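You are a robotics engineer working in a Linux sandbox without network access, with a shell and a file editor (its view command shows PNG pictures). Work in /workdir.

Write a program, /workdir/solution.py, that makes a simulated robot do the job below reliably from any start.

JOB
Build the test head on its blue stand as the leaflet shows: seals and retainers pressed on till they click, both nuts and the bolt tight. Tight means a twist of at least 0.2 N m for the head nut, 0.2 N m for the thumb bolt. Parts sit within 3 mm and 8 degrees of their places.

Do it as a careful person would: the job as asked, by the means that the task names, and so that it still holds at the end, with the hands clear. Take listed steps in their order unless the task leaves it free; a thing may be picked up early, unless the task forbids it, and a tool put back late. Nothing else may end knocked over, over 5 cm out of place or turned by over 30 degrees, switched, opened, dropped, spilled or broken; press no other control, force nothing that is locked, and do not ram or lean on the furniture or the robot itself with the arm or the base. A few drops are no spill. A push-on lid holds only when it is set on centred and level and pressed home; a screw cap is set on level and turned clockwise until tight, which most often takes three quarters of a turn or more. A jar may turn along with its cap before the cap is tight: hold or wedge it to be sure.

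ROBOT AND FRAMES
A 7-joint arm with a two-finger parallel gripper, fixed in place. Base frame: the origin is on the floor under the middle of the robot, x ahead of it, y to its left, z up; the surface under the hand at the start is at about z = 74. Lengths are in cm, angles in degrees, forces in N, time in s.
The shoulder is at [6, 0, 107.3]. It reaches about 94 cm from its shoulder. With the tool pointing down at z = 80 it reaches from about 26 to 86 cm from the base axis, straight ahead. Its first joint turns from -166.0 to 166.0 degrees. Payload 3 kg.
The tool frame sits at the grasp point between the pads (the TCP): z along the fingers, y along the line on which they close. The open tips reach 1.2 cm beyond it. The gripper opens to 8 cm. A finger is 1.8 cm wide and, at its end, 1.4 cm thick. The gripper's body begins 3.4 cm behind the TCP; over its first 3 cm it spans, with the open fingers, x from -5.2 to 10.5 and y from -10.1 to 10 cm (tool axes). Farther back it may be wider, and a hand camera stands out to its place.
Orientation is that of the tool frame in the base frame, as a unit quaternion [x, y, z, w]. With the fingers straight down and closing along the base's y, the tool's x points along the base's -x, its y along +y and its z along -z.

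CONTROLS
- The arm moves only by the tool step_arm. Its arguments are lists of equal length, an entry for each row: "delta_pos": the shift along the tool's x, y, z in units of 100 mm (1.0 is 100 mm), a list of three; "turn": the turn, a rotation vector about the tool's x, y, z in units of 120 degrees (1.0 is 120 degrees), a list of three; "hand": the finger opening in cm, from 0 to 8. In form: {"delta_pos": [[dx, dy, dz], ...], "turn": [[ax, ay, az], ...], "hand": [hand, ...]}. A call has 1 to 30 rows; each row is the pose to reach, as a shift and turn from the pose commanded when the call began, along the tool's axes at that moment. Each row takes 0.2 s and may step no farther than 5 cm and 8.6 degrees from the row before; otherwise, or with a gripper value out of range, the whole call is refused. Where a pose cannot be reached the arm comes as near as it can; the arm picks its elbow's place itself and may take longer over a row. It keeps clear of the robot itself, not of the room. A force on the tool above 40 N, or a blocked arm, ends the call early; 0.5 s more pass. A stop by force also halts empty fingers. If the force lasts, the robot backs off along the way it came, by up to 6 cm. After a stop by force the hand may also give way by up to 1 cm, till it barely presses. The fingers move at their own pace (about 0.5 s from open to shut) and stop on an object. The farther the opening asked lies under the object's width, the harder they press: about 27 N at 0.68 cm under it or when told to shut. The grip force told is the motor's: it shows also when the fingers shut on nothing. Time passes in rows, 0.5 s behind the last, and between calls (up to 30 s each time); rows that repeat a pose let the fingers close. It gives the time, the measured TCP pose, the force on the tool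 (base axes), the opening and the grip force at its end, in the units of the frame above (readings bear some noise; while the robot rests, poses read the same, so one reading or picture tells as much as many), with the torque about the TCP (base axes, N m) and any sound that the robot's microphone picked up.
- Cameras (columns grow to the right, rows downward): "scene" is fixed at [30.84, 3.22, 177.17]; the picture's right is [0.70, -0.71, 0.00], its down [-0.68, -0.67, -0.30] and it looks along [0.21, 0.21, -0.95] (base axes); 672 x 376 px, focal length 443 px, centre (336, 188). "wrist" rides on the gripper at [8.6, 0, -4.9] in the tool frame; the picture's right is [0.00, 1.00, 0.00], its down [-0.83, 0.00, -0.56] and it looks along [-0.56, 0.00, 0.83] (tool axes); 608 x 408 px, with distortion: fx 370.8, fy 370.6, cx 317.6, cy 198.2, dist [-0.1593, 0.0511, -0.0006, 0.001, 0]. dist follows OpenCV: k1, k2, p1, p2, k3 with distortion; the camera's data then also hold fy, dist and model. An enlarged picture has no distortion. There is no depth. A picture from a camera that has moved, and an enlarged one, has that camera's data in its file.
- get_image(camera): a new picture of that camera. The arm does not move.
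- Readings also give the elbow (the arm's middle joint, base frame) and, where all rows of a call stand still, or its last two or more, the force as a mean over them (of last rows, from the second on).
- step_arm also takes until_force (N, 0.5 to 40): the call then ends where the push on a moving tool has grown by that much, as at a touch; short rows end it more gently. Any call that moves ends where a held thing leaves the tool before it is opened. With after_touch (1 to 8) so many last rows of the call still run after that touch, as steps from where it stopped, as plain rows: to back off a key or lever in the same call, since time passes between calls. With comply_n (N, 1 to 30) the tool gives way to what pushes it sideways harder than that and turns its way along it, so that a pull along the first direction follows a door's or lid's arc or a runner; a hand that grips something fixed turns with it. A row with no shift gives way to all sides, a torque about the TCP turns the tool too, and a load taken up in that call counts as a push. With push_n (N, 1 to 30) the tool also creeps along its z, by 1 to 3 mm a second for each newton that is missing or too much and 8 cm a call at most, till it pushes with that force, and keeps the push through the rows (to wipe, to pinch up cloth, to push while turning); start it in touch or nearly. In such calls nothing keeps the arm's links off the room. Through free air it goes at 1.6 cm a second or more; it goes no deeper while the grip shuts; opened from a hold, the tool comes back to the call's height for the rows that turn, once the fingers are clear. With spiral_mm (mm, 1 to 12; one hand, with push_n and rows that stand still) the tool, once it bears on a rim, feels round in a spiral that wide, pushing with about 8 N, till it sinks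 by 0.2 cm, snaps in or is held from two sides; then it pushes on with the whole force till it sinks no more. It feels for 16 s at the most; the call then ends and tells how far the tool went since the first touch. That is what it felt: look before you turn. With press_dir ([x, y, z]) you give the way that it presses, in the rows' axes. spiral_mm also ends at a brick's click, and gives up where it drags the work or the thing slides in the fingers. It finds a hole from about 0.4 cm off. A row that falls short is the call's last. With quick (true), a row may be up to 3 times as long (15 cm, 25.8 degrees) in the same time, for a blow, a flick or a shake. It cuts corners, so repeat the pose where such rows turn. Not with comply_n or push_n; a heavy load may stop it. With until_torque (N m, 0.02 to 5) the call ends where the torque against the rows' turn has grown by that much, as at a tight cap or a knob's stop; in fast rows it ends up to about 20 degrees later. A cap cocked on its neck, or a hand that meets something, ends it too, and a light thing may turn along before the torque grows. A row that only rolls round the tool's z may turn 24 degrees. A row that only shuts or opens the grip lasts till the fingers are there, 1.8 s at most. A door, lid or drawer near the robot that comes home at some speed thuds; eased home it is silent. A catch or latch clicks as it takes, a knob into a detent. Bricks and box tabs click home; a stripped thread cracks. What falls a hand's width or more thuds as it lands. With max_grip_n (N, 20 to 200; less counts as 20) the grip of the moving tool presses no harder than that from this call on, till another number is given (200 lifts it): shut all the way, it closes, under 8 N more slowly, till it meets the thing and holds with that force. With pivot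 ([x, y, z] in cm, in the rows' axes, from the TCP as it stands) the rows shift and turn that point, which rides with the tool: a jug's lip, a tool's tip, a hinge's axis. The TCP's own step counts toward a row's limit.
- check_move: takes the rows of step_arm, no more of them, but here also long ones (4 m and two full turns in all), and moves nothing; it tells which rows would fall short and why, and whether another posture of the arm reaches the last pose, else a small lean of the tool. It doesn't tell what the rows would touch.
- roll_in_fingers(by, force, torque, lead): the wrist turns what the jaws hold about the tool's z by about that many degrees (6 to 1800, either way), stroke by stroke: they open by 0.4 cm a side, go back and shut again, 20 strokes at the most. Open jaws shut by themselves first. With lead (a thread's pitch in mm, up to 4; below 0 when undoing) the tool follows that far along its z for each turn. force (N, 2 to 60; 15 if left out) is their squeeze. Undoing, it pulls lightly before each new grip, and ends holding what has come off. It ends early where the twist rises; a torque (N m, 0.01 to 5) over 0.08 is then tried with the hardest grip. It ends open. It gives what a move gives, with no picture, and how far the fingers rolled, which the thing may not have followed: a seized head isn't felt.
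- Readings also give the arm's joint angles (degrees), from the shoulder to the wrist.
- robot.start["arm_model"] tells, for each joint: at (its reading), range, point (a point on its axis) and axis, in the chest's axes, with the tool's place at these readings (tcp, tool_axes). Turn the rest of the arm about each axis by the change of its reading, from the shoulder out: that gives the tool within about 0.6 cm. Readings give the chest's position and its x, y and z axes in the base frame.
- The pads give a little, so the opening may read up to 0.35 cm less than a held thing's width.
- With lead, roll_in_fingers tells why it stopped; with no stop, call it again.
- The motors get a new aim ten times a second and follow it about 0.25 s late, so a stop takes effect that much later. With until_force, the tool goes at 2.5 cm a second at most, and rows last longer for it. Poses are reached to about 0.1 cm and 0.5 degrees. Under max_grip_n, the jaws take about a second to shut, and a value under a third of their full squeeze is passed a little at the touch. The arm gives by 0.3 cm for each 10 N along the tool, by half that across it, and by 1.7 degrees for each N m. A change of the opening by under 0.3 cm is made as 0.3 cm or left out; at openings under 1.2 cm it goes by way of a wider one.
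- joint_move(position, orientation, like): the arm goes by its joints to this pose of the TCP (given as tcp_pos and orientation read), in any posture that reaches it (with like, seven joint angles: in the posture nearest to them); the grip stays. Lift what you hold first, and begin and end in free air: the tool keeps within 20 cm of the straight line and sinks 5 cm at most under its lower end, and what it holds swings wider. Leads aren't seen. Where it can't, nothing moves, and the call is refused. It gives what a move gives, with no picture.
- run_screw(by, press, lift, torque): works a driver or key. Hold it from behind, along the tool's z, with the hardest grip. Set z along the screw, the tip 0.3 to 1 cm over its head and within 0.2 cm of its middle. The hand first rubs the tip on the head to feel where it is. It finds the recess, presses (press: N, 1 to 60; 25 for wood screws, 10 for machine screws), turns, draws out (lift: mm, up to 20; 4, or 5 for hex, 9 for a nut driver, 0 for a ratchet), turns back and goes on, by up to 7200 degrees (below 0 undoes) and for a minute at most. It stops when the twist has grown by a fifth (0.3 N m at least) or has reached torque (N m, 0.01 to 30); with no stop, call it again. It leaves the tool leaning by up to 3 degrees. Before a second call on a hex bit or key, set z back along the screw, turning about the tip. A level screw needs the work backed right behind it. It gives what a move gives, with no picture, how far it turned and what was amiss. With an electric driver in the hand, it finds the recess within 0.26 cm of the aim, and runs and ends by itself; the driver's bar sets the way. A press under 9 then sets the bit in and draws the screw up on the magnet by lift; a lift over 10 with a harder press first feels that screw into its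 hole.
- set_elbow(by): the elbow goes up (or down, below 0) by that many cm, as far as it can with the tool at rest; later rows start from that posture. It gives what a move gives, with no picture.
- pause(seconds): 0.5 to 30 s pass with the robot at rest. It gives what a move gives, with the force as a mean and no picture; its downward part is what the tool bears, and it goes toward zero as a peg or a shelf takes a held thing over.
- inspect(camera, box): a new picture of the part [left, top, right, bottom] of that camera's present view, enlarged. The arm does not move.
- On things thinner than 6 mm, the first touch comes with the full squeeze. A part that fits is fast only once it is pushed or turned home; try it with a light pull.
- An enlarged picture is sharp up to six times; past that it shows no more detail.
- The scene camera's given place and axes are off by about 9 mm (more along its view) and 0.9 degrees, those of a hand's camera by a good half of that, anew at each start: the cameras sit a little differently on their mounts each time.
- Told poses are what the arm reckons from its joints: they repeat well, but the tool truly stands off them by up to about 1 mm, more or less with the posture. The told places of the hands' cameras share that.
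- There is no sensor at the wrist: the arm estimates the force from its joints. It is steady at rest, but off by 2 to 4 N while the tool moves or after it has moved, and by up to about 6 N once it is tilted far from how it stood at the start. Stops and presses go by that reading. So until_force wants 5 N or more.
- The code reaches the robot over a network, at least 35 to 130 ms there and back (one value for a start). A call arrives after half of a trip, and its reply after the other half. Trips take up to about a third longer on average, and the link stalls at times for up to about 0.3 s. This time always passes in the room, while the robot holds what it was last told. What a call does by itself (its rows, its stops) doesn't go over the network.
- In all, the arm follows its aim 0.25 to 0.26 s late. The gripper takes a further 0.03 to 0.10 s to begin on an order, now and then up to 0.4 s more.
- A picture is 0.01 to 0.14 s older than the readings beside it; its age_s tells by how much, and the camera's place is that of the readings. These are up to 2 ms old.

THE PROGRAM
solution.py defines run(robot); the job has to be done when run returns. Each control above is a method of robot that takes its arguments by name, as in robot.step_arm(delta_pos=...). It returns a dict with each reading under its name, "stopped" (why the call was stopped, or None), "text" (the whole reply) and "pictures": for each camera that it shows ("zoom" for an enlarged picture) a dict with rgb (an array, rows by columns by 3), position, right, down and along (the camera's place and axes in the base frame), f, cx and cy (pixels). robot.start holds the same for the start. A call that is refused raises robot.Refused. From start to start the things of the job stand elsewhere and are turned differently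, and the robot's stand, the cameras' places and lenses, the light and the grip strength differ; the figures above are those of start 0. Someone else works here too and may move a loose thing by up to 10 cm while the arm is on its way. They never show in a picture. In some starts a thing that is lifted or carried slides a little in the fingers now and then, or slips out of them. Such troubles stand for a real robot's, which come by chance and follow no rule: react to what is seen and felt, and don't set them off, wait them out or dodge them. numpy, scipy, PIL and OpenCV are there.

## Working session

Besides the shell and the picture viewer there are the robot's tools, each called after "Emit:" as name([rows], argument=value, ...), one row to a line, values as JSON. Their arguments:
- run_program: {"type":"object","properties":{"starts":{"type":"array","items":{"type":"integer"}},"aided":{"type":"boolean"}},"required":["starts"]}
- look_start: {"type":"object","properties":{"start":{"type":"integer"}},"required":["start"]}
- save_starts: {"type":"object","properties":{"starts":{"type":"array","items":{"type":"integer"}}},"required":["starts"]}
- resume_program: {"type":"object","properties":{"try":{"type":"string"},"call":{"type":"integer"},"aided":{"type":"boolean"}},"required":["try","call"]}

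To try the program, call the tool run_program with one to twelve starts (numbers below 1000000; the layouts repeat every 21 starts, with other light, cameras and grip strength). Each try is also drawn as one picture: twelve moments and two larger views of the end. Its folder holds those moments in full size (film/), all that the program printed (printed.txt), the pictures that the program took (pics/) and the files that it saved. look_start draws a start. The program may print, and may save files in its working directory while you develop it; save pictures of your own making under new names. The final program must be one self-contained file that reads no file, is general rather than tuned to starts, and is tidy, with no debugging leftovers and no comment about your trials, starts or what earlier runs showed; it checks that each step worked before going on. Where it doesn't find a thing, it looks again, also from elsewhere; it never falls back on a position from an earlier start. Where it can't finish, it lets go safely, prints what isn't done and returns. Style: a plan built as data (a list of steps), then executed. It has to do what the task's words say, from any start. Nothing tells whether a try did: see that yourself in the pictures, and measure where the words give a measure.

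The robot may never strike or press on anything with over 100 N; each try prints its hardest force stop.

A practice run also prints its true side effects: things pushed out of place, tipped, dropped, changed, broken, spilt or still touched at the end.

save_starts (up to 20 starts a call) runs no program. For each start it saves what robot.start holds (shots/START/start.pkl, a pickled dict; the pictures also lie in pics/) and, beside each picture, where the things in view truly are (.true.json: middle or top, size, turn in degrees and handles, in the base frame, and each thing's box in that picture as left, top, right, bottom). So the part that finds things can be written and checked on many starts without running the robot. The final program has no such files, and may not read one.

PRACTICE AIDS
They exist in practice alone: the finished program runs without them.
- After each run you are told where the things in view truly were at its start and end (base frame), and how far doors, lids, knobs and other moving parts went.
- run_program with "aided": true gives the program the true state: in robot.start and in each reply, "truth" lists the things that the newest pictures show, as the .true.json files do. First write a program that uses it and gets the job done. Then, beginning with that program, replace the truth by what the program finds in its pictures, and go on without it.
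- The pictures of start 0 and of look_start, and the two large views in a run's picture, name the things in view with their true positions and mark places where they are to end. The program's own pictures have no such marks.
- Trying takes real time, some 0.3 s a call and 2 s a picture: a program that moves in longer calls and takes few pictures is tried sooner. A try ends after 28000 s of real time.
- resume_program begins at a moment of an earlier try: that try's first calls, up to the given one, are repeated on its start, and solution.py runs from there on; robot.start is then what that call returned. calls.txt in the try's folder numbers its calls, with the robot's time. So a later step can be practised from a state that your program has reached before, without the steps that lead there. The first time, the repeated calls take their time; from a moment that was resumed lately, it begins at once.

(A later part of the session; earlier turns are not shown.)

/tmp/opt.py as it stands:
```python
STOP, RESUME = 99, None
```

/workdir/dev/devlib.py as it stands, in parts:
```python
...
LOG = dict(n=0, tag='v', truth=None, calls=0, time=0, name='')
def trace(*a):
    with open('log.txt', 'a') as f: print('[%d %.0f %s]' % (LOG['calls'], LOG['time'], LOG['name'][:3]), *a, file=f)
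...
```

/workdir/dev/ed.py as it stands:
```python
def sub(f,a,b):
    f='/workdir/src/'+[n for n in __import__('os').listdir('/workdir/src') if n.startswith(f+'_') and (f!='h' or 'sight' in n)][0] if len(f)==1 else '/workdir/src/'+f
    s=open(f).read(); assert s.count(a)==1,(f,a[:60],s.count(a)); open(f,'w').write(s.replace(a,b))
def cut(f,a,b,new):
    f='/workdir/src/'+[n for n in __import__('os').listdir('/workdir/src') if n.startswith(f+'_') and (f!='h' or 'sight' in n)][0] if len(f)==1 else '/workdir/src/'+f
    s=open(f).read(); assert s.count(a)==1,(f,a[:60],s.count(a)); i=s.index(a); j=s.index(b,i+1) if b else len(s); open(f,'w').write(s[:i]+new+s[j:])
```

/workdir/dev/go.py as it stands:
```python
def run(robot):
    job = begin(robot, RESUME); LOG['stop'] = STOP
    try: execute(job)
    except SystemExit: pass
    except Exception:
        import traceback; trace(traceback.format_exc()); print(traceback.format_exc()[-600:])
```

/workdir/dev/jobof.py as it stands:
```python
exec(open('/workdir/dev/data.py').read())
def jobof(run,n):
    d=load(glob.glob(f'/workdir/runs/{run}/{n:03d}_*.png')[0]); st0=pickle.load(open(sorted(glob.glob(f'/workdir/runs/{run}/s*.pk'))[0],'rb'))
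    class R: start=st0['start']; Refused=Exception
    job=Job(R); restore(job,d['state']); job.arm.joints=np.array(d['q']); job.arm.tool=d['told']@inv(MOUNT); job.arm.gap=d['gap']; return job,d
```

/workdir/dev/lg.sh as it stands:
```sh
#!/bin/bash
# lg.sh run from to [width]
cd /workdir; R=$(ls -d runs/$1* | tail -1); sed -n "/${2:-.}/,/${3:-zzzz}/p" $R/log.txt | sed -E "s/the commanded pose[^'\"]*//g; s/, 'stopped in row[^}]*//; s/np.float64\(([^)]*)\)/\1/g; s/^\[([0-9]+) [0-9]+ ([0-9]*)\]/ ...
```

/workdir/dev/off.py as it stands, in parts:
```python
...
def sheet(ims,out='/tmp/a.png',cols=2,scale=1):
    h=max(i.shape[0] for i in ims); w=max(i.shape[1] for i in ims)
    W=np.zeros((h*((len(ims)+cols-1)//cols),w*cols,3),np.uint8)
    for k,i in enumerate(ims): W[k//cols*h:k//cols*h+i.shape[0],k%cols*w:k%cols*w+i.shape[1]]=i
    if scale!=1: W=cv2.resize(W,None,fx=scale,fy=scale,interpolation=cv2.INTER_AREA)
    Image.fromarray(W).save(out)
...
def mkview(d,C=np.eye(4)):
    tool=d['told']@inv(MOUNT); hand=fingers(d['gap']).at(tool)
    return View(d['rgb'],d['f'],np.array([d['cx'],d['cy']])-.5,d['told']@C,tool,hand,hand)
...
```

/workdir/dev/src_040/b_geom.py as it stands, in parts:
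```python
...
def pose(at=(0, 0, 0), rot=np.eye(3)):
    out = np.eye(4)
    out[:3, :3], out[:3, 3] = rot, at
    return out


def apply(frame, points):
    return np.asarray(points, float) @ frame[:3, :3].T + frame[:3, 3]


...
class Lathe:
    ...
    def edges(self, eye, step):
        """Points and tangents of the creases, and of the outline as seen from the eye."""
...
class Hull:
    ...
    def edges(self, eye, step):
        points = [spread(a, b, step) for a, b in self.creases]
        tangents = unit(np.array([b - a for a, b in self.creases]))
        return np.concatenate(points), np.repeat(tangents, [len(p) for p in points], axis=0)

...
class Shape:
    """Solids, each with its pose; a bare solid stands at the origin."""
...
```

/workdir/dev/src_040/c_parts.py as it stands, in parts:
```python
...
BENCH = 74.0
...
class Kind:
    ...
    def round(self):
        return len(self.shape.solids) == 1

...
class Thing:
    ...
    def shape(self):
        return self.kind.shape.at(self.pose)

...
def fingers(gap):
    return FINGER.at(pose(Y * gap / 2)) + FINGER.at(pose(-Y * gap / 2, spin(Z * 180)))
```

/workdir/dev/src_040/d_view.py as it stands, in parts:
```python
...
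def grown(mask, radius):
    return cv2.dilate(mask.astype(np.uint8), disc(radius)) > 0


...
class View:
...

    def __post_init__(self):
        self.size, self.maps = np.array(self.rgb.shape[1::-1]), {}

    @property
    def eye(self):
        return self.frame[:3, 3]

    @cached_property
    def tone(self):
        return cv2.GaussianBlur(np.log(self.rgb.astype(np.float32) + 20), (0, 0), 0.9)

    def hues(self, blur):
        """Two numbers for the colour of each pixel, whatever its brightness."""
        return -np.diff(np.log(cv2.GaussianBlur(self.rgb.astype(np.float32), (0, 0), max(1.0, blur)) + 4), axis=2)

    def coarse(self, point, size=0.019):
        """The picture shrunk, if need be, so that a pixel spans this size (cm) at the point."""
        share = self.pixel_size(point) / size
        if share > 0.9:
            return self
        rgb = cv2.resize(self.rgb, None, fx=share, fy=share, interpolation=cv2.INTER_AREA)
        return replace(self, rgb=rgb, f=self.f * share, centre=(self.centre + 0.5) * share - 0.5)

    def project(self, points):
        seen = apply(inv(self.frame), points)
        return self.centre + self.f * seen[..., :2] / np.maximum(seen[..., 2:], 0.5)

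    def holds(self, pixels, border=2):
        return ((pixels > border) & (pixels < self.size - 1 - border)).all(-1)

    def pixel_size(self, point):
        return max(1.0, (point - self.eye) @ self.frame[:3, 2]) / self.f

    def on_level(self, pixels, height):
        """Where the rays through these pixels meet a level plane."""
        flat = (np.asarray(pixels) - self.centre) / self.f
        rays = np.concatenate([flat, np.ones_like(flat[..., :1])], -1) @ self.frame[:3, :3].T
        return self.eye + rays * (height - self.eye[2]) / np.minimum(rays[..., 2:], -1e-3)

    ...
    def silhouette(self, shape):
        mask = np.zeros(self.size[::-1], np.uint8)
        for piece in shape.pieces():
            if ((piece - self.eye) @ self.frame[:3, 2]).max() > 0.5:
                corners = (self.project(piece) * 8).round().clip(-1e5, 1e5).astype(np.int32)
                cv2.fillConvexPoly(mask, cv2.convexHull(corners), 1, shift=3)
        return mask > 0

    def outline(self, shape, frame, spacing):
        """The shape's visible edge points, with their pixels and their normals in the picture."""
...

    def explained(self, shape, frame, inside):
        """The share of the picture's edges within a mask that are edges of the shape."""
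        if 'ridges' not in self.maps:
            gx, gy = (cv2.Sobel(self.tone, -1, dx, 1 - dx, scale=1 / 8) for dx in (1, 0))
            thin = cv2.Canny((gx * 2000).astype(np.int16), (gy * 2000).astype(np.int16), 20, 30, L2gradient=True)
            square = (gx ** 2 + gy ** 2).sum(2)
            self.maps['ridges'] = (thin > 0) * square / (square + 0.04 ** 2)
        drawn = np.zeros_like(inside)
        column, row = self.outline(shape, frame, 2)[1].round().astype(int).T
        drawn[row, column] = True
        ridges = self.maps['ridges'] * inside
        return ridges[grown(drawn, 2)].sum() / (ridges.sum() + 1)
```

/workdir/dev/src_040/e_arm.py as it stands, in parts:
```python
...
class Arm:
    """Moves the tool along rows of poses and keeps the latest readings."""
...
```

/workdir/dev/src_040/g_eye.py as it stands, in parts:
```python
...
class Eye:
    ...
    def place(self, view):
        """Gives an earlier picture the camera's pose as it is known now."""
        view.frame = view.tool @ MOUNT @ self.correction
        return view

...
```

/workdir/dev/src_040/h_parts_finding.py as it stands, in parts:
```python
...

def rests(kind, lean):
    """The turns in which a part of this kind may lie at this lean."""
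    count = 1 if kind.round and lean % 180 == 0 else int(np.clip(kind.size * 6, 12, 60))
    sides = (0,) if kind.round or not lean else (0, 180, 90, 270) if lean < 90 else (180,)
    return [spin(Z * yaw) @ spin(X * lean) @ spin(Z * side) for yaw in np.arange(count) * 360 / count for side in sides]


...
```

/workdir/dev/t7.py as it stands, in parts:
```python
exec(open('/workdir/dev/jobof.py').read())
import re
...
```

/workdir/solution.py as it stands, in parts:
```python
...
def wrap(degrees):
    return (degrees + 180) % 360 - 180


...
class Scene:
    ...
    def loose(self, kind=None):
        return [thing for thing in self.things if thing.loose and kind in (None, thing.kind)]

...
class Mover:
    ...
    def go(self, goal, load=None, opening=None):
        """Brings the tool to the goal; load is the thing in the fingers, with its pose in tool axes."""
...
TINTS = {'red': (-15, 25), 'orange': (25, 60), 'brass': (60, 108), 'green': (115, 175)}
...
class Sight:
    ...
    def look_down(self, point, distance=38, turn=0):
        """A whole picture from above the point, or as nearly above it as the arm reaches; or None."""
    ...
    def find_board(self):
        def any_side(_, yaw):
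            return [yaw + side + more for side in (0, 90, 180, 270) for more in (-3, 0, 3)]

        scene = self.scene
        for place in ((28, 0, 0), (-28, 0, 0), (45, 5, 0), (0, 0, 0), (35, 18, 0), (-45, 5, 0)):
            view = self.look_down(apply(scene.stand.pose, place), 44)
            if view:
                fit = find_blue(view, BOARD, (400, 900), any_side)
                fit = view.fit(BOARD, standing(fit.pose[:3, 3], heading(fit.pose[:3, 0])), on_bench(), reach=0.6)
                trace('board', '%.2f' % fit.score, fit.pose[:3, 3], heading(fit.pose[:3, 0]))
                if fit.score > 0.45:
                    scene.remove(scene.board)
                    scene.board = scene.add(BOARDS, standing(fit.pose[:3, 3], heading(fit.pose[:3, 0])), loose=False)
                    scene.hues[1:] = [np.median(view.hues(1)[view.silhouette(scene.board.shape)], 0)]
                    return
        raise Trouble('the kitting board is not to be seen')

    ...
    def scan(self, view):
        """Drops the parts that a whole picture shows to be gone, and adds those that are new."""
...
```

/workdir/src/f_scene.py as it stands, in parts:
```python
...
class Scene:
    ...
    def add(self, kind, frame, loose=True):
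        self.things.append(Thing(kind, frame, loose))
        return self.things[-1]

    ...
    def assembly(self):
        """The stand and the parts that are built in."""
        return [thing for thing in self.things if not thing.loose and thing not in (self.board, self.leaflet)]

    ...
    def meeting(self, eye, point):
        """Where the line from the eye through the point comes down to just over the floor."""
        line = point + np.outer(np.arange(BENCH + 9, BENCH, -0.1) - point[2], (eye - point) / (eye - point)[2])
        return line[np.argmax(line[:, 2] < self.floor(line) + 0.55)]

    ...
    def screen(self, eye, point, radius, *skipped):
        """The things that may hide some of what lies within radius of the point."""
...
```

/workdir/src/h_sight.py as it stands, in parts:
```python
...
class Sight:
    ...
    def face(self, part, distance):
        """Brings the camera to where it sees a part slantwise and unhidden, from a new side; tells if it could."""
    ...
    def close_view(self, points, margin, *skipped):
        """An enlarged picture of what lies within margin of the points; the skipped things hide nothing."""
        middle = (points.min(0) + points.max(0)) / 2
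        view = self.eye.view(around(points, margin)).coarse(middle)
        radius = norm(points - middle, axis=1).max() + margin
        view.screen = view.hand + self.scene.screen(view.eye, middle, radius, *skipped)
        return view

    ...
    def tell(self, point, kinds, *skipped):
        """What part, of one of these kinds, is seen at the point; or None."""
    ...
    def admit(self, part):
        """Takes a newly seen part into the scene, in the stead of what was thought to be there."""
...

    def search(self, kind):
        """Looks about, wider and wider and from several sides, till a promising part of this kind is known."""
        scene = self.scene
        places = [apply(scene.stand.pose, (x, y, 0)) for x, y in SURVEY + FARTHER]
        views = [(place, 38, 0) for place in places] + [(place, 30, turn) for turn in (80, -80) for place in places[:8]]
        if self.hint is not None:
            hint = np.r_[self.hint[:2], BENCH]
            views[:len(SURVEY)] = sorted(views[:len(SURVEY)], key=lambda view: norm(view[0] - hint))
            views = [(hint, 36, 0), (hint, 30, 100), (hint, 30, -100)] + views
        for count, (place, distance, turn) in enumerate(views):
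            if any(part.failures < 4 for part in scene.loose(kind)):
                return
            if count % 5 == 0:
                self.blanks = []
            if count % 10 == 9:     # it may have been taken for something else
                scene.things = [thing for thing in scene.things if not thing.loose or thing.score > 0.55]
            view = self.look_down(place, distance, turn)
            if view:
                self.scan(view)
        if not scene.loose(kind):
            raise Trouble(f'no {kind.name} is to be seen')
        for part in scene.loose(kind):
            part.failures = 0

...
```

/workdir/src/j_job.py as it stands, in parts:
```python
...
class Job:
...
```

```bash
cd /workdir; cat > /tmp/e.py <<'E'
exec(open('/workdir/dev/ed.py').read())
cut('d','    def explained(self','''        return ridges[grown(drawn''','''    @cached_property
    def ridges(self):
        """The picture's edges as thin lines, each pixel with its strength from 0 to 1."""
        gx, gy = (cv2.Sobel(self.tone, -1, dx, 1 - dx, scale=1 / 8) for dx in (1, 0))
        thin = cv2.Canny((gx * 2000).astype(np.int16), (gy * 2000).astype(np.int16), 20, 30, L2gradient=True)
        square = (gx ** 2 + gy ** 2).sum(2)
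        return (thin > 0) * square / (square + 0.04 ** 2)

    def drawing(self, shape, frame, width=2):
        """The pixels that lie within width of the shape's visible edges."""
        drawn = np.zeros(self.size[::-1], bool)
        column, row = self.outline(shape, frame, 2)[1].round().astype(int).T
        drawn[row, column] = True
        return grown(drawn, width)

    def explained(self, shape, frame, inside):
        """The share of the picture's edges within a mask that are edges of the shape."""
        ridges = self.ridges * inside
''')
sub('d','''ridges[grown(drawn, 2)].sum()''','''ridges[self.drawing(shape, frame)].sum()''')
sub('h','''    def search(self, kind):''','''    def comb(self, kind):
        """Looks for a part on the stand itself, where a picture has edges that the assembly does not explain."""
        scene, stand = self.scene, self.scene.stand
        if not self.face(stand, 30):
            return
        view = self.close_view(stand.skin, 1, *scene.assembly())
        for point in strays(scene, view):
            part = self.tell(point, [kind])
            if part and part.merit > 0.45 and self.admit(part):
                return

    def search(self, kind):''')
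sub('h','''            if count % 10 == 9: ''','''            if count % 3 == 2 and count < 18:
                self.comb(kind)
            if count % 10 == 9: ''')
sub('h_parts_finding.py','''def rests(kind, lean):''','''def strays(scene, view):
    """Up to six points on the stand at which the picture has many edges that belong to nothing known."""
    at = scene.stand.pose[:3, 3]
    size = view.pixel_size(at)
    decks = sum((thing.shape for thing in scene.assembly() if thing.kind.decks), Shape())
    others = sum((thing.shape for thing in scene.things if not thing.kind.decks), view.hand)
    known = view.drawing(decks.at(pose(-at)), pose(at), 0.15 / size) | grown(view.silhouette(others), 0.2 / size)
    density = cv2.GaussianBlur(view.ridges * ~known, (0, 0), 0.5 / size) * grown(view.silhouette(decks), 0.5 / size)
    found = []
    while len(found) < 6 and density.max() > 0.3 * size:
        pixel = np.unravel_index(density.argmax(), density.shape)[::-1]
        found.append(scene.meeting(view.eye, view.on_level(pixel, BENCH)))
        cv2.circle(density, tuple(map(int, pixel)), int(1.5 / size), 0, -1)
    return found


def rests(kind, lean):''')
E
python3 /tmp/e.py; sed -n '/def ridges/,/^$/p;/def explained/,$p' src/d_view.py | head -20
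cat > dev/drops.py <<'E'
# fault injection: the fingers open for a moment while a part is carried
import random
_rows, _bring = Arm.rows, Job.bring
DR = dict(armed=False, had=set(), rng=random.Random())
def rows(self, steps, openings=None, **o):
    if DR['armed'] and self.holding and len(steps) > 2:
        DR['armed'] = False
        k = int(len(steps) * DR['rng'].uniform(*DROP_AT)); steps = (list(steps[:k + 2]) + [steps[min(k + 1, len(steps) - 1)]] * 8)[:30]
        k = min(k, 22); openings = [0] * k + [min(8, self.gap + 1.5)] * 3 + [0] * (len(steps) - k - 3)
        trace('DROP', LOG['job'].held.kind.name, 'row', k, apply(inv(LOG['job'].scene.stand.pose), (self.tool @ steps[k])[:3, 3]))
    return _rows(self, steps, openings, **o)
def bring(self, place, rise):
    if 'seeded' not in DR: DR['seeded'] = DR['rng'].seed(int(abs(self.sight.eye.correction[0, 3]) * 1e6))
    DR['armed'] = place not in DR['had'] and DR['rng'].random() < DROP_P.get(place.kind.name, DROP_P['*']); DR['had'].add(place)
    try: return _bring(self, place, rise)
    finally: DR['armed'] = False
Arm.rows, Job.bring = rows, bring
E
cat > /tmp/t.py <<'E'
exec(open('/workdir/dev/jobof.py').read())
ims=[]
for run,tag in (('040_start52','put_exhaust_nut'),('040_start57','put_exhaust_lash_cap'),('040_start43','align_cylinder_head'),('040_start50','align_cylinder_head')):
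  for f in sorted(glob.glob(f'/workdir/runs/{run}/*{tag}.png'))[::-1]:
    n=int(os.path.basename(f)[:3]); job,d=jobof(run,n); v=mkview(d,d['state']['C']); sc=job.scene
    if v.holds(v.project(sc.stand.skin)).mean()<.7 or d['box'][2]-d['box'][0]>600 and 0: continue
    v.hand=fingers(d['gap']).at(job.arm.tool); v.screen=v.hand+sc.screen(v.eye,sc.stand.middle,12,*sc.assembly())
    im=v.rgb.copy()
    for k,p in enumerate(strays(sc,v)): c=v.project(p).astype(int); cv2.putText(im,str(k),tuple(map(int,c)),0,.6,(255,0,255),2)
    ims.append(im); break
sheet(ims,cols=2)
E
OMP_NUM_THREADS=1 python3 /tmp/t.py
```

```text
    def ridges(self):
        """The picture's edges as thin lines, each pixel with its strength from 0 to 1."""
        gx, gy = (cv2.Sobel(self.tone, -1, dx, 1 - dx, scale=1 / 8) for dx in (1, 0))
        thin = cv2.Canny((gx * 2000).astype(np.int16), (gy * 2000).astype(np.int16), 20, 30, L2gradient=True)
        square = (gx ** 2 + gy ** 2).sum(2)
        return (thin > 0) * square / (square + 0.04 ** 2)

    def explained(self, shape, frame, inside):
        """The share of the picture's edges within a mask that are edges of the shape."""
        ridges = self.ridges * inside
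        return ridges[self.drawing(shape, frame)].sum() / (ridges.sum() + 1)
```

View /tmp/a.png

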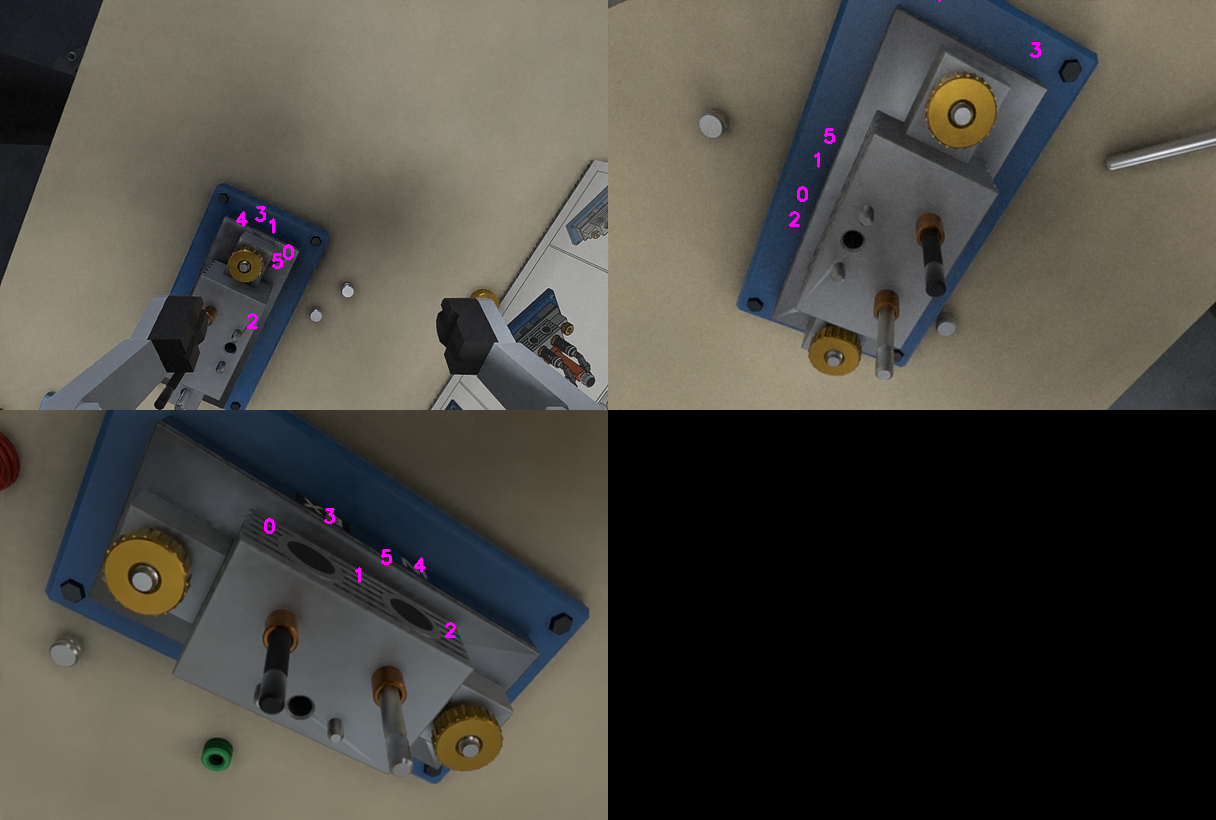

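```bash
cd /workdir; cat > /tmp/e.py <<'E'
exec(open('/workdir/dev/ed.py').read())
cut('h','    def comb(self, kind):','    def search(self, kind):','''    def comb(self, kind, turn):
        """Looks for a grey part on the stand itself, where it does not stand out by its colour."""
        scene = self.scene
        if kind.colour in TINTS or scene.loose(kind) or not self.look_down(scene.stand.middle, 30, turn):
            return
        for point in strays(scene, self.close_view(scene.stand.skin, 1, *scene.assembly())):
            part = self.tell(point, [kind])
            if part and part.merit > 0.45 and self.admit(part):
                return

''')
sub('h','''            if count % 3 == 2 and count < 18:
                self.comb(kind)
''','')
sub('h','''            if view:
                self.scan(view)
        if not scene.loose(kind):''','''            if view:
                self.scan(view)
            if count in (2, 8, 13, 18):
                self.comb(kind, wrap(count * 45))
        if not scene.loose(kind):''')
E
python3 /tmp/e.py; cat dev/build.sh; cat > dev/mkd.sh <<'E'
#!/bin/bash
# mkd.sh "DROP_P dict" "DROP_AT" [stop] [resume]
cd /workdir; R=None; [ -n "$4" ] && R="'$4'"; echo "STOP, RESUME, DROP_P, DROP_AT = ${3:-99}, $R, $1, $2" > /tmp/opt.py; dev/build.sh dev/devlib.py /tmp/opt.py dev/drops.py dev/go.py
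E
chmod +x dev/mkd.sh; dev/mkd.sh "{'*':0.15,'cylinder head':0,'spring retainer':.6,'lash cap':.6,'thumb bolt':.7,'intake valve':.5,'exhaust valve':.5}" "(0.55,1)"; python3 -c "import ast;ast.parse(open('solution.py').read())"
```

```text
#!/bin/bash
# build.sh [extra files]: concatenates the sources into solution.py
cd /workdir; cat src/*.py "$@" > solution.py; python3 -c "import solution"
```

Emit:
run_program(starts=[64,66,71,76,80,81], aided=true)

```text
start 64: the program ran to its end; ended at 1997 s after 1001 calls; force stops 0; side effects: th seal0 on the floor; picture: runs/041_start64/film.png
truly, at the start (base frame, cm): bright intake valve middle [44.7, 63.7, 78.5], turned 25.0 degrees; black exhaust valve middle [63.0, 55.1, 78.5], turned -121.0 degrees; cylinder head middle [30.9, 50.6, 76.4], turned -58.0 degrees; spring seat middle [59.4, 22.6, 75.8], turned -45.0 degrees; valve spring middle [62.9, 38.1, 75.6], turned -50.0 degrees; lash cap middle [58.3, 51.7, 74.5], turned -12.0 degrees; spring seat middle [63.6, 26.9, 75.8], turned -45.0 degrees; valve spring middle [83.8, 10.3, 75.6], turned 45.0 degrees; lash cap middle [42.1, 44.3, 74.5], turned -59.0 degrees; rocker carrier middle [66.3, 48.2, 77.7], turned -92.0 degrees; stem seal middle [61.6, 7.8, 74.5], turned -27.0 degrees; spring retainer middle [87.8, 21.4, 75.3], turned -52.0 degrees; head nut middle [41.3, 32.2, 74.7], turned 44.0 degrees; stem seal middle [71.2, 23.1, 75.3], turned 7.0 degrees; spring retainer middle [67.3, 10.9, 75.3], turned 130.0 degrees; head nut middle [24.8, 77.4, 74.7], turned -121.0 degrees
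truly, at the end (base frame, cm): bright intake valve middle [49.5, 45.4, 81.8], turned 11.0 degrees; black exhaust valve middle [52.5, 42.4, 81.8], turned -128.0 degrees; cylinder head middle [51.7, 44.5, 80.0], turned -45.0 degrees; spring seat middle [52.5, 42.3, 81.5], turned 8.0 degrees; valve spring middle [62.9, 38.1, 75.6], turned -50.0 degrees; lash cap middle [58.3, 51.7, 74.5], turned -12.0 degrees; spring seat middle [49.6, 45.3, 81.5], turned 0.0 degrees; valve spring middle [83.8, 10.3, 75.6], turned 45.0 degrees; lash cap middle [42.1, 44.3, 74.5], turned -59.0 degrees; rocker carrier middle [35.0, 54.0, 77.7], turned -123.0 degrees; spring retainer middle [87.8, 21.4, 75.3], turned -52.0 degrees; head nut middle [46.9, 49.2, 80.3], turned 111.0 degrees; stem seal middle [49.6, 45.3, 82.5], turned 67.0 degrees; spring retainer middle [67.3, 10.9, 75.3], turned 130.0 degrees; head nut middle [56.3, 39.9, 80.3], turned -158.0 degrees; thumb bolt middle [49.1, 28.2, 74.9], turned 129.0 degrees
put exhaust nut: it slipped in the fingers
put intake stem seal: it slipped in the fingers
put exhaust stem seal: no stem seal is to be seen
put exhaust stem seal: no stem seal is to be seen
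put exhaust stem seal: no stem seal is to be seen
put exhaust stem seal: no stem seal is to be seen
put exhaust stem seal: no stem seal is to be seen
put exhaust stem seal: no stem seal is to be seen
put exhaust stem seal: no stem seal is to be seen
not done: put exhaust stem seal, press exhaust stem seal, put intake valve spring, put exhaust valve spring, put intake spring retainer, press intake spring retainer, put exhaust spring retainer, press exhaust spring retainer, put intake lash cap, put exhaust lash cap, recheck intake spring retainer, recheck exhaust spring retainer, put rocker carrier, put thumb bolt, tighten thumb bolt, withdraw

start 66: the program ran to its end; ended at 1026 s after 530 calls; force stops 0; side effects: none; picture: runs/041_start66/film.png
truly, at the start (base frame, cm): bright intake valve middle [46.4, 30.5, 78.5], turned 100.0 degrees; black exhaust valve middle [71.6, 2.1, 78.5], turned -20.0 degrees; cylinder head middle [49.9, 21.1, 76.4], turned -155.0 degrees; spring seat middle [48.0, -21.0, 75.8], turned -90.0 degrees; valve spring middle [63.3, -45.4, 75.2], turned 3.0 degrees; lash cap middle [77.3, 11.8, 74.5], turned 139.0 degrees; spring seat middle [54.0, -21.0, 75.8], turned -90.0 degrees; valve spring middle [52.2, -49.2, 75.6], turned 57.0 degrees; lash cap middle [53.4, 12.2, 74.5], turned -84.0 degrees; rocker carrier middle [79.5, -30.6, 77.7], turned 50.0 degrees; spring retainer middle [40.0, -14.2, 74.5], turned 42.0 degrees; head nut middle [64.0, 33.2, 74.7], turned 13.0 degrees; stem seal middle [68.4, -4.3, 74.5], turned 176.0 degrees; spring retainer middle [40.5, -34.7, 74.5], turned 39.0 degrees; head nut middle [43.1, 36.9, 74.7], turned 128.0 degrees; thumb bolt middle [45.8, -5.8, 74.9], turned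 -68.0 degrees
truly, at the end (base frame, cm): bright intake valve middle [61.2, 6.2, 78.1], turned 173.0 degrees; black exhaust valve middle [71.6, 2.1, 78.5], turned -20.0 degrees; cylinder head middle [49.9, 21.1, 76.4], turned -155.0 degrees; spring seat middle [48.0, -21.0, 75.8], turned -90.0 degrees; valve spring middle [63.3, -45.4, 75.2], turned 3.0 degrees; lash cap middle [77.3, 11.8, 74.5], turned 139.0 degrees; spring seat middle [54.0, -21.0, 75.8], turned -90.0 degrees; valve spring middle [52.2, -49.2, 75.6], turned 57.0 degrees; lash cap middle [53.4, 12.2, 74.5], turned -84.0 degrees; rocker carrier middle [79.5, -30.6, 77.7], turned 50.0 degrees; stem seal middle [49.8, -31.3, 75.3], turned 178.0 degrees; spring retainer middle [40.0, -14.2, 74.5], turned 42.0 degrees; head nut middle [64.0, 33.2, 74.7], turned 13.0 degrees; stem seal middle [68.4, -4.3, 74.5], turned 176.0 degrees; spring retainer middle [40.5, -34.7, 74.5], turned 39.0 degrees; head nut middle [43.1, 36.9, 74.7], turned 128.0 degrees
put intake valve: it slipped in the fingers
put intake valve: no intake valve could be taken
put intake valve: no intake valve could be taken
put intake valve: no intake valve could be taken
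put intake valve: no intake valve could be taken
put intake valve: no intake valve could be taken
put intake valve: the fingers met something on their way to the lash cap
not done: put intake valve, put exhaust valve, put cylinder head, put intake nut, tighten intake nut, put exhaust nut, tighten exhaust nut, align cylinder head, put intake spring seat, put exhaust spring seat, put intake stem seal, press intake stem seal, put exhaust stem seal, press exhaust stem seal, put intake valve spring, put exhaust valve spring, put intake spring retainer, press intake spring retainer, put exhaust spring retainer, press exhaust spring retainer, put intake lash cap, put exhaust lash cap, recheck intake spring retainer, recheck exhaust spring retainer, put rocker carrier, put thumb bolt, tighten thumb bolt, withdraw

start 71: the program ran to its end; ended at 2002 s after 1008 calls; force stops 0; side effects: th seat1 on the floor; picture: runs/041_start71/film.png
truly, at the start (base frame, cm): bright intake valve middle [42.8, 50.7, 78.5], turned 72.0 degrees; black exhaust valve middle [13.3, 73.8, 78.5], turned -23.0 degrees; cylinder head middle [38.0, 28.4, 76.4], turned -44.0 degrees; spring seat middle [48.8, 19.1, 75.8], turned -45.0 degrees; valve spring middle [52.3, 32.3, 75.6], turned 69.0 degrees; lash cap middle [53.2, 40.6, 74.5], turned -25.0 degrees; spring seat middle [53.0, 23.3, 75.8], turned -45.0 degrees; valve spring middle [77.1, 5.2, 75.6], turned 65.0 degrees; lash cap middle [71.6, 1.0, 74.5], turned -30.0 degrees; rocker carrier middle [76.0, 37.5, 77.7], turned -98.0 degrees; stem seal middle [48.6, 48.1, 74.5], turned 65.0 degrees; spring retainer middle [68.1, 33.8, 74.5], turned -159.0 degrees; head nut middle [15.4, 47.9, 74.7], turned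 -83.0 degrees; stem seal middle [56.1, 1.2, 74.5], turned 101.0 degrees; spring retainer middle [53.9, 13.2, 75.3], turned 177.0 degrees; head nut middle [26.7, 60.7, 74.7], turned -99.0 degrees
truly, at the end (base frame, cm): bright intake valve middle [38.9, 41.9, 81.8], turned 72.0 degrees; black exhaust valve middle [41.9, 38.9, 81.8], turned -175.0 degrees; cylinder head middle [41.0, 41.1, 80.0], turned -45.0 degrees; spring seat middle [38.8, 41.9, 81.5], turned 7.0 degrees; valve spring middle [52.3, 32.3, 75.6], turned 69.0 degrees; lash cap middle [53.2, 40.6, 74.5], turned -25.0 degrees; valve spring middle [77.1, 5.2, 75.6], turned 65.0 degrees; lash cap middle [71.6, 1.0, 74.5], turned -30.0 degrees; rocker carrier middle [76.0, 37.5, 77.7], turned -98.0 degrees; stem seal middle [48.6, 48.1, 74.5], turned 65.0 degrees; spring retainer middle [68.1, 33.8, 74.5], turned -159.0 degrees; head nut middle [45.7, 36.3, 80.3], turned 168.0 degrees; stem seal middle [56.1, 1.2, 74.5], turned 101.0 degrees; spring retainer middle [53.9, 13.2, 75.3], turned 177.0 degrees; head nut middle [36.3, 45.7, 80.3], turned -59.0 degrees; thumb bolt middle [62.6, 41.7, 74.9], turned 119.0 degrees
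put intake valve: it slipped in the fingers
put exhaust valve: it slipped in the fingers
put intake nut: it slipped in the fingers
put exhaust spring seat: it slipped in the fingers
put exhaust spring seat: no spring seat is to be seen
put exhaust spring seat: no spring seat is to be seen
put exhaust spring seat: no spring seat is to be seen
put exhaust spring seat: no spring seat is to be seen
put exhaust spring seat: no spring seat is to be seen
put exhaust spring seat: no spring seat is to be seen
not done: put exhaust spring seat, put intake stem seal, press intake stem seal, put exhaust stem seal, press exhaust stem seal, put intake valve spring, put exhaust valve spring, put intake spring retainer, press intake spring retainer, put exhaust spring retainer, press exhaust spring retainer, put intake lash cap, put exhaust lash cap, recheck intake spring retainer, recheck exhaust spring retainer, put rocker carrier, put thumb bolt, tighten thumb bolt, withdraw

start 76: the program ran to its end; ended at 5644 s after 1749 calls; force stops 0; side effects: none; picture: runs/041_start76/film.png
truly, at the start (base frame, cm): bright intake valve middle [47.8, 28.0, 78.5], turned 137.0 degrees; black exhaust valve middle [33.8, 32.8, 78.5], turned -98.0 degrees; cylinder head middle [15.8, 58.6, 76.4], turned -93.0 degrees; spring seat middle [48.8, 19.1, 75.8], turned -45.0 degrees; valve spring middle [38.9, 22.1, 75.6], turned -156.0 degrees; lash cap middle [30.7, 59.0, 74.5], turned 20.0 degrees; spring seat middle [53.0, 23.3, 75.8], turned -45.0 degrees; valve spring middle [80.2, 26.3, 75.6], turned 176.0 degrees; lash cap middle [68.2, 0.8, 74.5], turned 22.0 degrees; rocker carrier middle [80.3, 13.2, 77.7], turned -160.0 degrees; stem seal middle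 [67.8, 4.4, 74.5], turned 147.0 degrees; spring retainer middle [50.6, 32.7, 74.5], turned 172.0 degrees; head nut middle [43.5, 55.4, 74.7], turned -170.0 degrees; stem seal middle [45.8, 10.2, 74.5], turned 78.0 degrees; spring retainer middle [61.2, 20.9, 75.3], turned -70.0 degrees; head nut middle [15.5, 75.4, 74.7], turned 156.0 degrees
truly, at the end (base frame, cm): bright intake valve middle [38.9, 41.9, 81.8], turned 154.0 degrees; black exhaust valve middle [41.8, 38.9, 81.8], turned -105.0 degrees; cylinder head middle [41.0, 41.0, 80.0], turned -45.0 degrees; spring seat middle [38.9, 41.9, 81.5], turned 9.0 degrees; valve spring middle [38.9, 41.9, 83.2], turned -103.0 degrees; lash cap middle [30.7, 59.0, 74.5], turned 20.0 degrees; spring seat middle [41.9, 38.8, 81.5], turned 34.0 degrees; valve spring middle [41.9, 38.8, 83.2], turned -127.0 degrees; rocker carrier middle [80.3, 13.2, 77.7], turned -160.0 degrees; stem seal middle [41.8, 38.9, 82.5], turned -98.0 degrees; spring retainer middle [41.3, 41.2, 81.7], turned 152.0 degrees; head nut middle [36.3, 45.7, 80.3], turned -104.0 degrees; spring retainer middle [38.9, 41.9, 85.0], turned -36.0 degrees; head nut middle [45.7, 36.4, 80.3], turned 3.0 degrees; thumb bolt middle [71.6, -0.7, 74.9], turned -30.0 degrees; leaflet middle [68.5, 61.2, 87.3], turned -43.0 degrees
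put intake valve: it slipped in the fingers
put exhaust valve: it slipped in the fingers
put exhaust nut: it slipped in the fingers
put intake spring seat: it slipped in the fingers
put intake spring retainer: it slipped in the fingers
put exhaust spring retainer: no spring retainer could be taken
put exhaust spring retainer: no spring retainer could be taken
put exhaust spring retainer: no spring retainer could be taken
put exhaust spring retainer: no spring retainer could be taken
put exhaust spring retainer: no spring retainer could be taken
put exhaust spring retainer: no spring retainer could be taken
put exhaust spring retainer: no spring retainer could be taken
not done: put exhaust spring retainer, press exhaust spring retainer, put intake lash cap, put exhaust lash cap, recheck intake spring retainer, recheck exhaust spring retainer, put rocker carrier, put thumb bolt, tighten thumb bolt, withdraw

start 80: the program ran to its end; ended at 1750 s after 924 calls; force stops 0; side effects: none; picture: runs/041_start80/film.png
truly, at the start (base frame, cm): bright intake valve middle [45.3, 29.4, 78.5], turned -136.0 degrees; black exhaust valve middle [42.3, 68.0, 78.5], turned 14.0 degrees; cylinder head middle [35.5, 43.9, 76.4], turned 59.0 degrees; spring seat middle [59.4, 15.6, 75.8], turned -45.0 degrees; valve spring middle [53.1, 23.2, 75.6], turned 12.0 degrees; lash cap middle [86.3, 15.5, 75.3], turned 159.0 degrees; spring seat middle [63.6, 19.8, 75.8], turned -45.0 degrees; valve spring middle [63.9, 36.7, 75.6], turned -126.0 degrees; lash cap middle [89.8, 19.8, 74.5], turned 48.0 degrees; rocker carrier middle [65.5, 7.4, 78.5], turned 155.0 degrees; stem seal middle [46.4, 19.1, 74.5], turned 150.0 degrees; spring retainer middle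 [74.9, -6.2, 74.5], turned 137.0 degrees; head nut middle [25.1, 48.9, 74.7], turned 113.0 degrees; stem seal middle [60.1, 43.8, 74.5], turned -137.0 degrees; spring retainer middle [52.5, 12.1, 74.5], turned -1.0 degrees; head nut middle [47.3, 51.8, 74.7], turned -67.0 degrees
truly, at the end (base frame, cm): bright intake valve middle [49.5, 38.3, 81.8], turned -132.0 degrees; black exhaust valve middle [60.4, 39.1, 74.9], turned -156.0 degrees; cylinder head middle [35.5, 43.9, 76.4], turned 59.0 degrees; spring seat middle [59.4, 15.6, 75.8], turned -45.0 degrees; valve spring middle [53.1, 23.2, 75.6], turned 12.0 degrees; spring seat middle [63.6, 19.8, 75.8], turned -45.0 degrees; valve spring middle [64.0, 36.7, 75.6], turned -127.0 degrees; rocker carrier middle [65.5, 7.4, 78.5], turned 155.0 degrees; spring retainer middle [74.9, -6.2, 74.5], turned 137.0 degrees; head nut middle [25.1, 48.9, 74.7], turned 113.0 degrees; stem seal middle [69.1, 48.2, 74.5], turned -176.0 degrees; spring retainer middle [52.5, 12.1, 74.5], turned -1.0 degrees; head nut middle [47.3, 51.8, 74.7], turned -67.0 degrees; thumb bolt middle [89.0, 29.4, 74.9], turned 39.0 degrees; leaflet middle [72.3, 59.5, 87.3], turned -43.0 degrees; kitting board middle [71.4, 14.9, 76.9], turned -45.0 degrees
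put exhaust valve: it slipped in the fingers
put exhaust valve: no exhaust valve could be taken
put exhaust valve: no exhaust valve could be taken
put exhaust valve: no exhaust valve could be taken
put exhaust valve: no exhaust valve could be taken
put exhaust valve: no exhaust valve could be taken
put exhaust valve: no exhaust valve could be taken
not done: put exhaust valve, put cylinder head, put intake nut, tighten intake nut, put exhaust nut, tighten exhaust nut, align cylinder head, put intake spring seat, put exhaust spring seat, put intake stem seal, press intake stem seal, put exhaust stem seal, press exhaust stem seal, put intake valve spring, put exhaust valve spring, put intake spring retainer, press intake spring retainer, put exhaust spring retainer, press exhaust spring retainer, put intake lash cap, put exhaust lash cap, recheck intake spring retainer, recheck exhaust spring retainer, put rocker carrier, put thumb bolt, tighten thumb bolt, withdraw

start 81: the program ran to its end; ended at 8490 s after 2606 calls; force stops 0; side effects: none; picture: runs/041_start81/film.png
truly, at the start (base frame, cm): bright intake valve middle [54.9, 50.8, 78.5], turned 9.0 degrees; black exhaust valve middle [27.7, 51.2, 78.5], turned -72.0 degrees; cylinder head middle [9.1, 82.3, 76.4], turned 24.0 degrees; spring seat middle [48.8, 26.2, 75.8], turned -45.0 degrees; valve spring middle [58.2, 24.8, 76.4], turned 172.0 degrees; lash cap middle [34.1, 40.3, 74.5], turned -130.0 degrees; spring seat middle [53.0, 30.4, 75.8], turned -45.0 degrees; valve spring middle [48.8, 37.5, 75.6], turned -134.0 degrees; lash cap middle [65.6, 43.1, 74.5], turned 55.0 degrees; rocker carrier middle [77.4, 9.6, 77.7], turned -167.0 degrees; stem seal middle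 [75.4, 33.3, 74.5], turned -162.0 degrees; spring retainer middle [68.1, 30.1, 75.3], turned 48.0 degrees; head nut middle [21.8, 70.2, 74.7], turned 85.0 degrees; stem seal middle [45.1, 19.5, 74.5], turned -92.0 degrees; spring retainer middle [62.1, 22.2, 75.3], turned 34.0 degrees; thumb bolt middle [66.2, 4.3, 74.9], turned -82.0 degrees
truly, at the end (base frame, cm): 
put exhaust valve: it slipped in the fingers
put intake nut: it slipped in the fingers
put exhaust spring seat: it slipped in the fingers
put exhaust spring seat: no spring seat could be taken
put exhaust spring seat: no spring seat could be taken
put exhaust spring seat: no spring seat could be taken
put exhaust spring seat: no spring seat could be taken
put exhaust spring seat: no spring seat could be taken
put exhaust spring seat: no spring seat could be taken
not done: put exhaust spring seat, put intake stem seal, press intake stem seal, put exhaust stem seal, press exhaust stem seal, put intake valve spring, put exhaust valve spring, put intake spring retainer, press intake spring retainer, put exhaust spring retainer, press exhaust spring retainer, put intake lash cap, put exhaust lash cap, recheck intake spring retainer, recheck exhaust spring retainer, put rocker carrier, put thumb bolt, tighten thumb bolt, withdraw
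```

```bash
cd /workdir; for s in 64 66 71 76 80 81; do echo "-- $s"; dev/lg.sh 041_start$s . zzz 120 | grep DROP; done; dev/lg.sh 041_start66 "===== put intake valve 1" "===== put intake valve 2" 150 | head -14;  dev/lg.sh 041_start76 "===== put exhaust spring retainer 0" "retainer 1" 150 | head -22; dev/lg.sh 041_start80 "===== put exhaust valve 1" "===== put exhaust valve 2" 150 | grep -v tell | head -30; dev/lg.sh 041_start81 "===== put exhaust spring seat 1" "seat 2" 150 | head -22
```

```text
-- 64
205 080 DROP head nut row 18 [1.9 2.77 17.54]
398 131 DROP stem seal row 13 [1.38 -1.68 17.02]
-- 66
78 049 DROP intake valve row 11 [-2.1 -.88 17.16]
-- 71
77 050 DROP intake valve row 4 [-2.11 -.87 17.23]
129 071 DROP exhaust valve row 14 [-5.56 3.41 24.93]
237 106 DROP head nut row 8 [-6.54 -.01 10.38]
441 155 DROP spring seat row 7 [5.22 -1.14 16.61]
-- 76
80 051 DROP intake valve row 4 [-2.1 -.9 17.23]
131 070 DROP exhaust valve row 3 [1.69 -3.27 15.57]
256 106 DROP head nut row 20 [.94 4.02 17.82]
353 129 DROP spring seat row 7 [1.82 -.88 16.54]
542 183 DROP spring retainer row 17 [.32 -.1 17.06]
-- 80
100 062 DROP exhaust valve row 12 [2.1 -.91 24.18]
-- 81
98 060 DROP exhaust valve row 5 [-1.44 -2.28 24.2]
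189 093 DROP head nut row 10 [-14.46 1.97 12.46]
357 131 DROP spring seat row 5 [11.69 -1.62 16.66]
81 049 ===== put intake valve 1
83 050 drift .70 [.01 -.03 -.02]
83 050 on axis intake valve .10 .15 [-. -.02 .02] lean .7 | err [-4.25 -4.23 3.7] t101
85 051 drift .69 [-. .03 -.01]
85 051 on axis intake valve .26 .36 [.06 .01 .14] lean 1.0 | err [-4.11 -4.21 3.83] t101
88 052 drift .74 [-.02 -. -.01]
88 052 on axis intake valve .23 .29 [-.04 -.1 .31] lean .5 | err [-4.32 -4.08 4.] t101
92 055 tell [64.76 9.35] retainer .28/87 cap .37/85 valve .29/73 valve .43/104 bolt .31/88 seat .20/92
95 057 hidden intake valve
97 059 tell [63.44 8.25] retainer .46/95 cap .31/180 valve .16/86 bolt .32/85 seat .18/62
99 061 tell [66.45 9.11] retainer .18/65 cap .30/180 valve .13/95 valve .24/95 bolt .30/78 seat .19/118
99 061 blocker None
102 063 hidden intake valve
104 065 tell [63.44 8.25] retainer .28/85 cap .41/118 valve .22/98 bolt .32/75 seat .22/69
579 192 ===== put exhaust spring retainer 0
591 198 tell [41.35 41.29] retainer .50/0
594 200 measure spring retainer .70 [. . .01] lean 0 | err [.04 -.06 .01] t0
596 202 tell [52.37 23.56] retainer .11/92 cap .31/180 bolt .10/180
596 202 blocker None
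599 204 measure spring retainer .63 [. .01 -.02] lean 0 | err [.04 -.05 -.] t0
599 204 blocker None
601 205 board .62 .73 [.07 -.42 -.3]
602 206 measure spring retainer .66 [-.04 -.06 .01] lean 0 | err [-.01 -.11 .01] t0
602 206 blocker None
606 207 board .72 .81 [.19 -.2 -.26]
607 208 measure spring retainer .46 [.05 .02 .] lean 0 | err [.04 -.09 .01] t0
609 210 tell [41.34 41.11] cap .42/90 bolt .24/99
611 212 tell [69.73 10.41] retainer .00/0 cap .00/0 bolt .07/86
611 212 blocker None
620 217 tell [48.47 19.65] retainer .21/108 cap .41/0 bolt .20/84
628 222 tell [50.8 73.11] retainer .16/88 cap .19/96 bolt .16/80
634 226 tell [55.65 77.49] retainer .17/94 cap .24/86 bolt .17/103
644 232 tell [68.63 -3.27] retainer .30/92 cap .24/84 bolt .49/180
653 237 tell [41.39 41.19] retainer .51/0
656 239 measure spring retainer .69 [.03 -.01 .01] lean 0 | err [.05 -.05 .01] t0
656 239 blocker None
105 063 ===== put exhaust valve 1
107 064 drift .62 [-.03 .02 -.02]
107 064 on axis exhaust valve .16 .13 [-.02 -.08 .41] lean .7 | err [-8.13 -3.74 7.29] t97
110 065 drift .72 [-.04 .01 -.02]
110 065 on axis exhaust valve .04 .07 [. -. .11] lean 1.1 | err [-7.94 -3.72 6.99] t97
112 066 drift .65 [. .01 .]
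112 066 on axis exhaust valve .08 .11 [.05 -.06 .36] lean .9 | err [-8.02 -3.89 7.26] t97
114 067 missed stem seal [60.05 43.75 74.53]
120 072 measure exhaust valve .34 [.02 .1 -.02] lean 94 | err [-.18 -.08 .16] t97
122 074 blocker None
125 076 measure exhaust valve .50 [.02 -.07 .16] lean 95 | err [-.05 -.08 .2] t97
127 078 blocker None
131 079 board .45 .71 [.1 -.34 -.42]
132 080 measure exhaust valve .48 [. .01 -.18] lean 97 | err [-.05 -.06 -.12] t97
134 082 blocker None
139 084 measure exhaust valve .43 [-.04 .03 .03] lean 96 | err [-.08 -.03 -.05] t97
141 086 blocker None
175 106 measure exhaust valve .42 [.01 .12 -.34] lean 97 | err [-.06 -.02 -.12] t97
177 108 blocker None
180 110 measure exhaust valve .49 [.03 -.1 .22] lean 95 | err [-.03 -.13 .28] t97
182 112 blocker None
185 113 board .42 .70 [-.08 .1 -.36]
186 114 measure exhaust valve .46 [-.03 .06 -.22] lean 97 | err [-.06 -.05 -.11] t97
188 116 blocker None
193 118 measure exhaust valve .42 [-.05 .02 .] lean 96 | err [-.1 -.04 -.06] t97
195 120 blocker None
225 136 measure exhaust valve .42 [.03 .09 -.31] lean 97 | err [-.05 -.01 -.13] t97
227 138 blocker None
230 140 measure exhaust valve .50 [.01 -.1 .2] lean 95 | err [-.03 -.13 .24] t97
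232 142 blocker None
360 131 ===== put exhaust spring seat 1
362 132 drift .63 [.04 -.01 -.06]
362 132 on axis spring seat .05 .16 [-.05 .02 -.1] lean 2.4 | err [3.01 -2.83 -.14] t0
364 133 drift .61 [-.02 -.04 -.04]
364 133 on axis spring seat .21 .31 [-.02 -.08 4.93] lean 1.5 | err [2.88 -2.96 4.91] t0
366 134 drift .56 [-.02 -.08 -.07]
366 134 on axis spring seat .06 .14 [.18 -.01 1.14] lean 3.1 | err [3.08 -3.11 1.09] t0
370 136 tell [49.25 39.56] seat .41/180
372 137 board .44 .74 [-.1 -.1 -.21]
373 138 measure spring seat .49 [.51 -.01 -.67] lean 0 | err [.82 -.1 -3.16] t0
373 138 blocker valve spring
375 139 board .60 .78 [.11 .02 -.21]
376 140 measure valve spring .46 [-.05 -.04 -.01] lean 1 | err [.08 -.04 .01] t0
377 141 tell [51.24 39.75] seat .43/20
379 142 measure valve spring .38 [-.01 -.01 .04] lean 1 | err [.07 -.05 .04] t0
381 142 at grasp [.02 .04 .] [.3 1.4 1.6] tilt 42 42
382 142 gripped valve spring 2.34 [.4 1.4 1.6]
387 142 set down valve spring [20.98 55.97 75.61] lean 0 [-.8 2.2 .6]
392 143 board .47 .73 [-.07 .05 -.17]
393 144 measure spring seat .57 [.11 1.98 .19] lean 180 
395 146 tell [67. 61.33] retainer .13/63 cap .24/88 bolt .17/86 seat .12/66
397 147 measure spring seat .59 [-.01 -.06 -.65] lean 0 
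```

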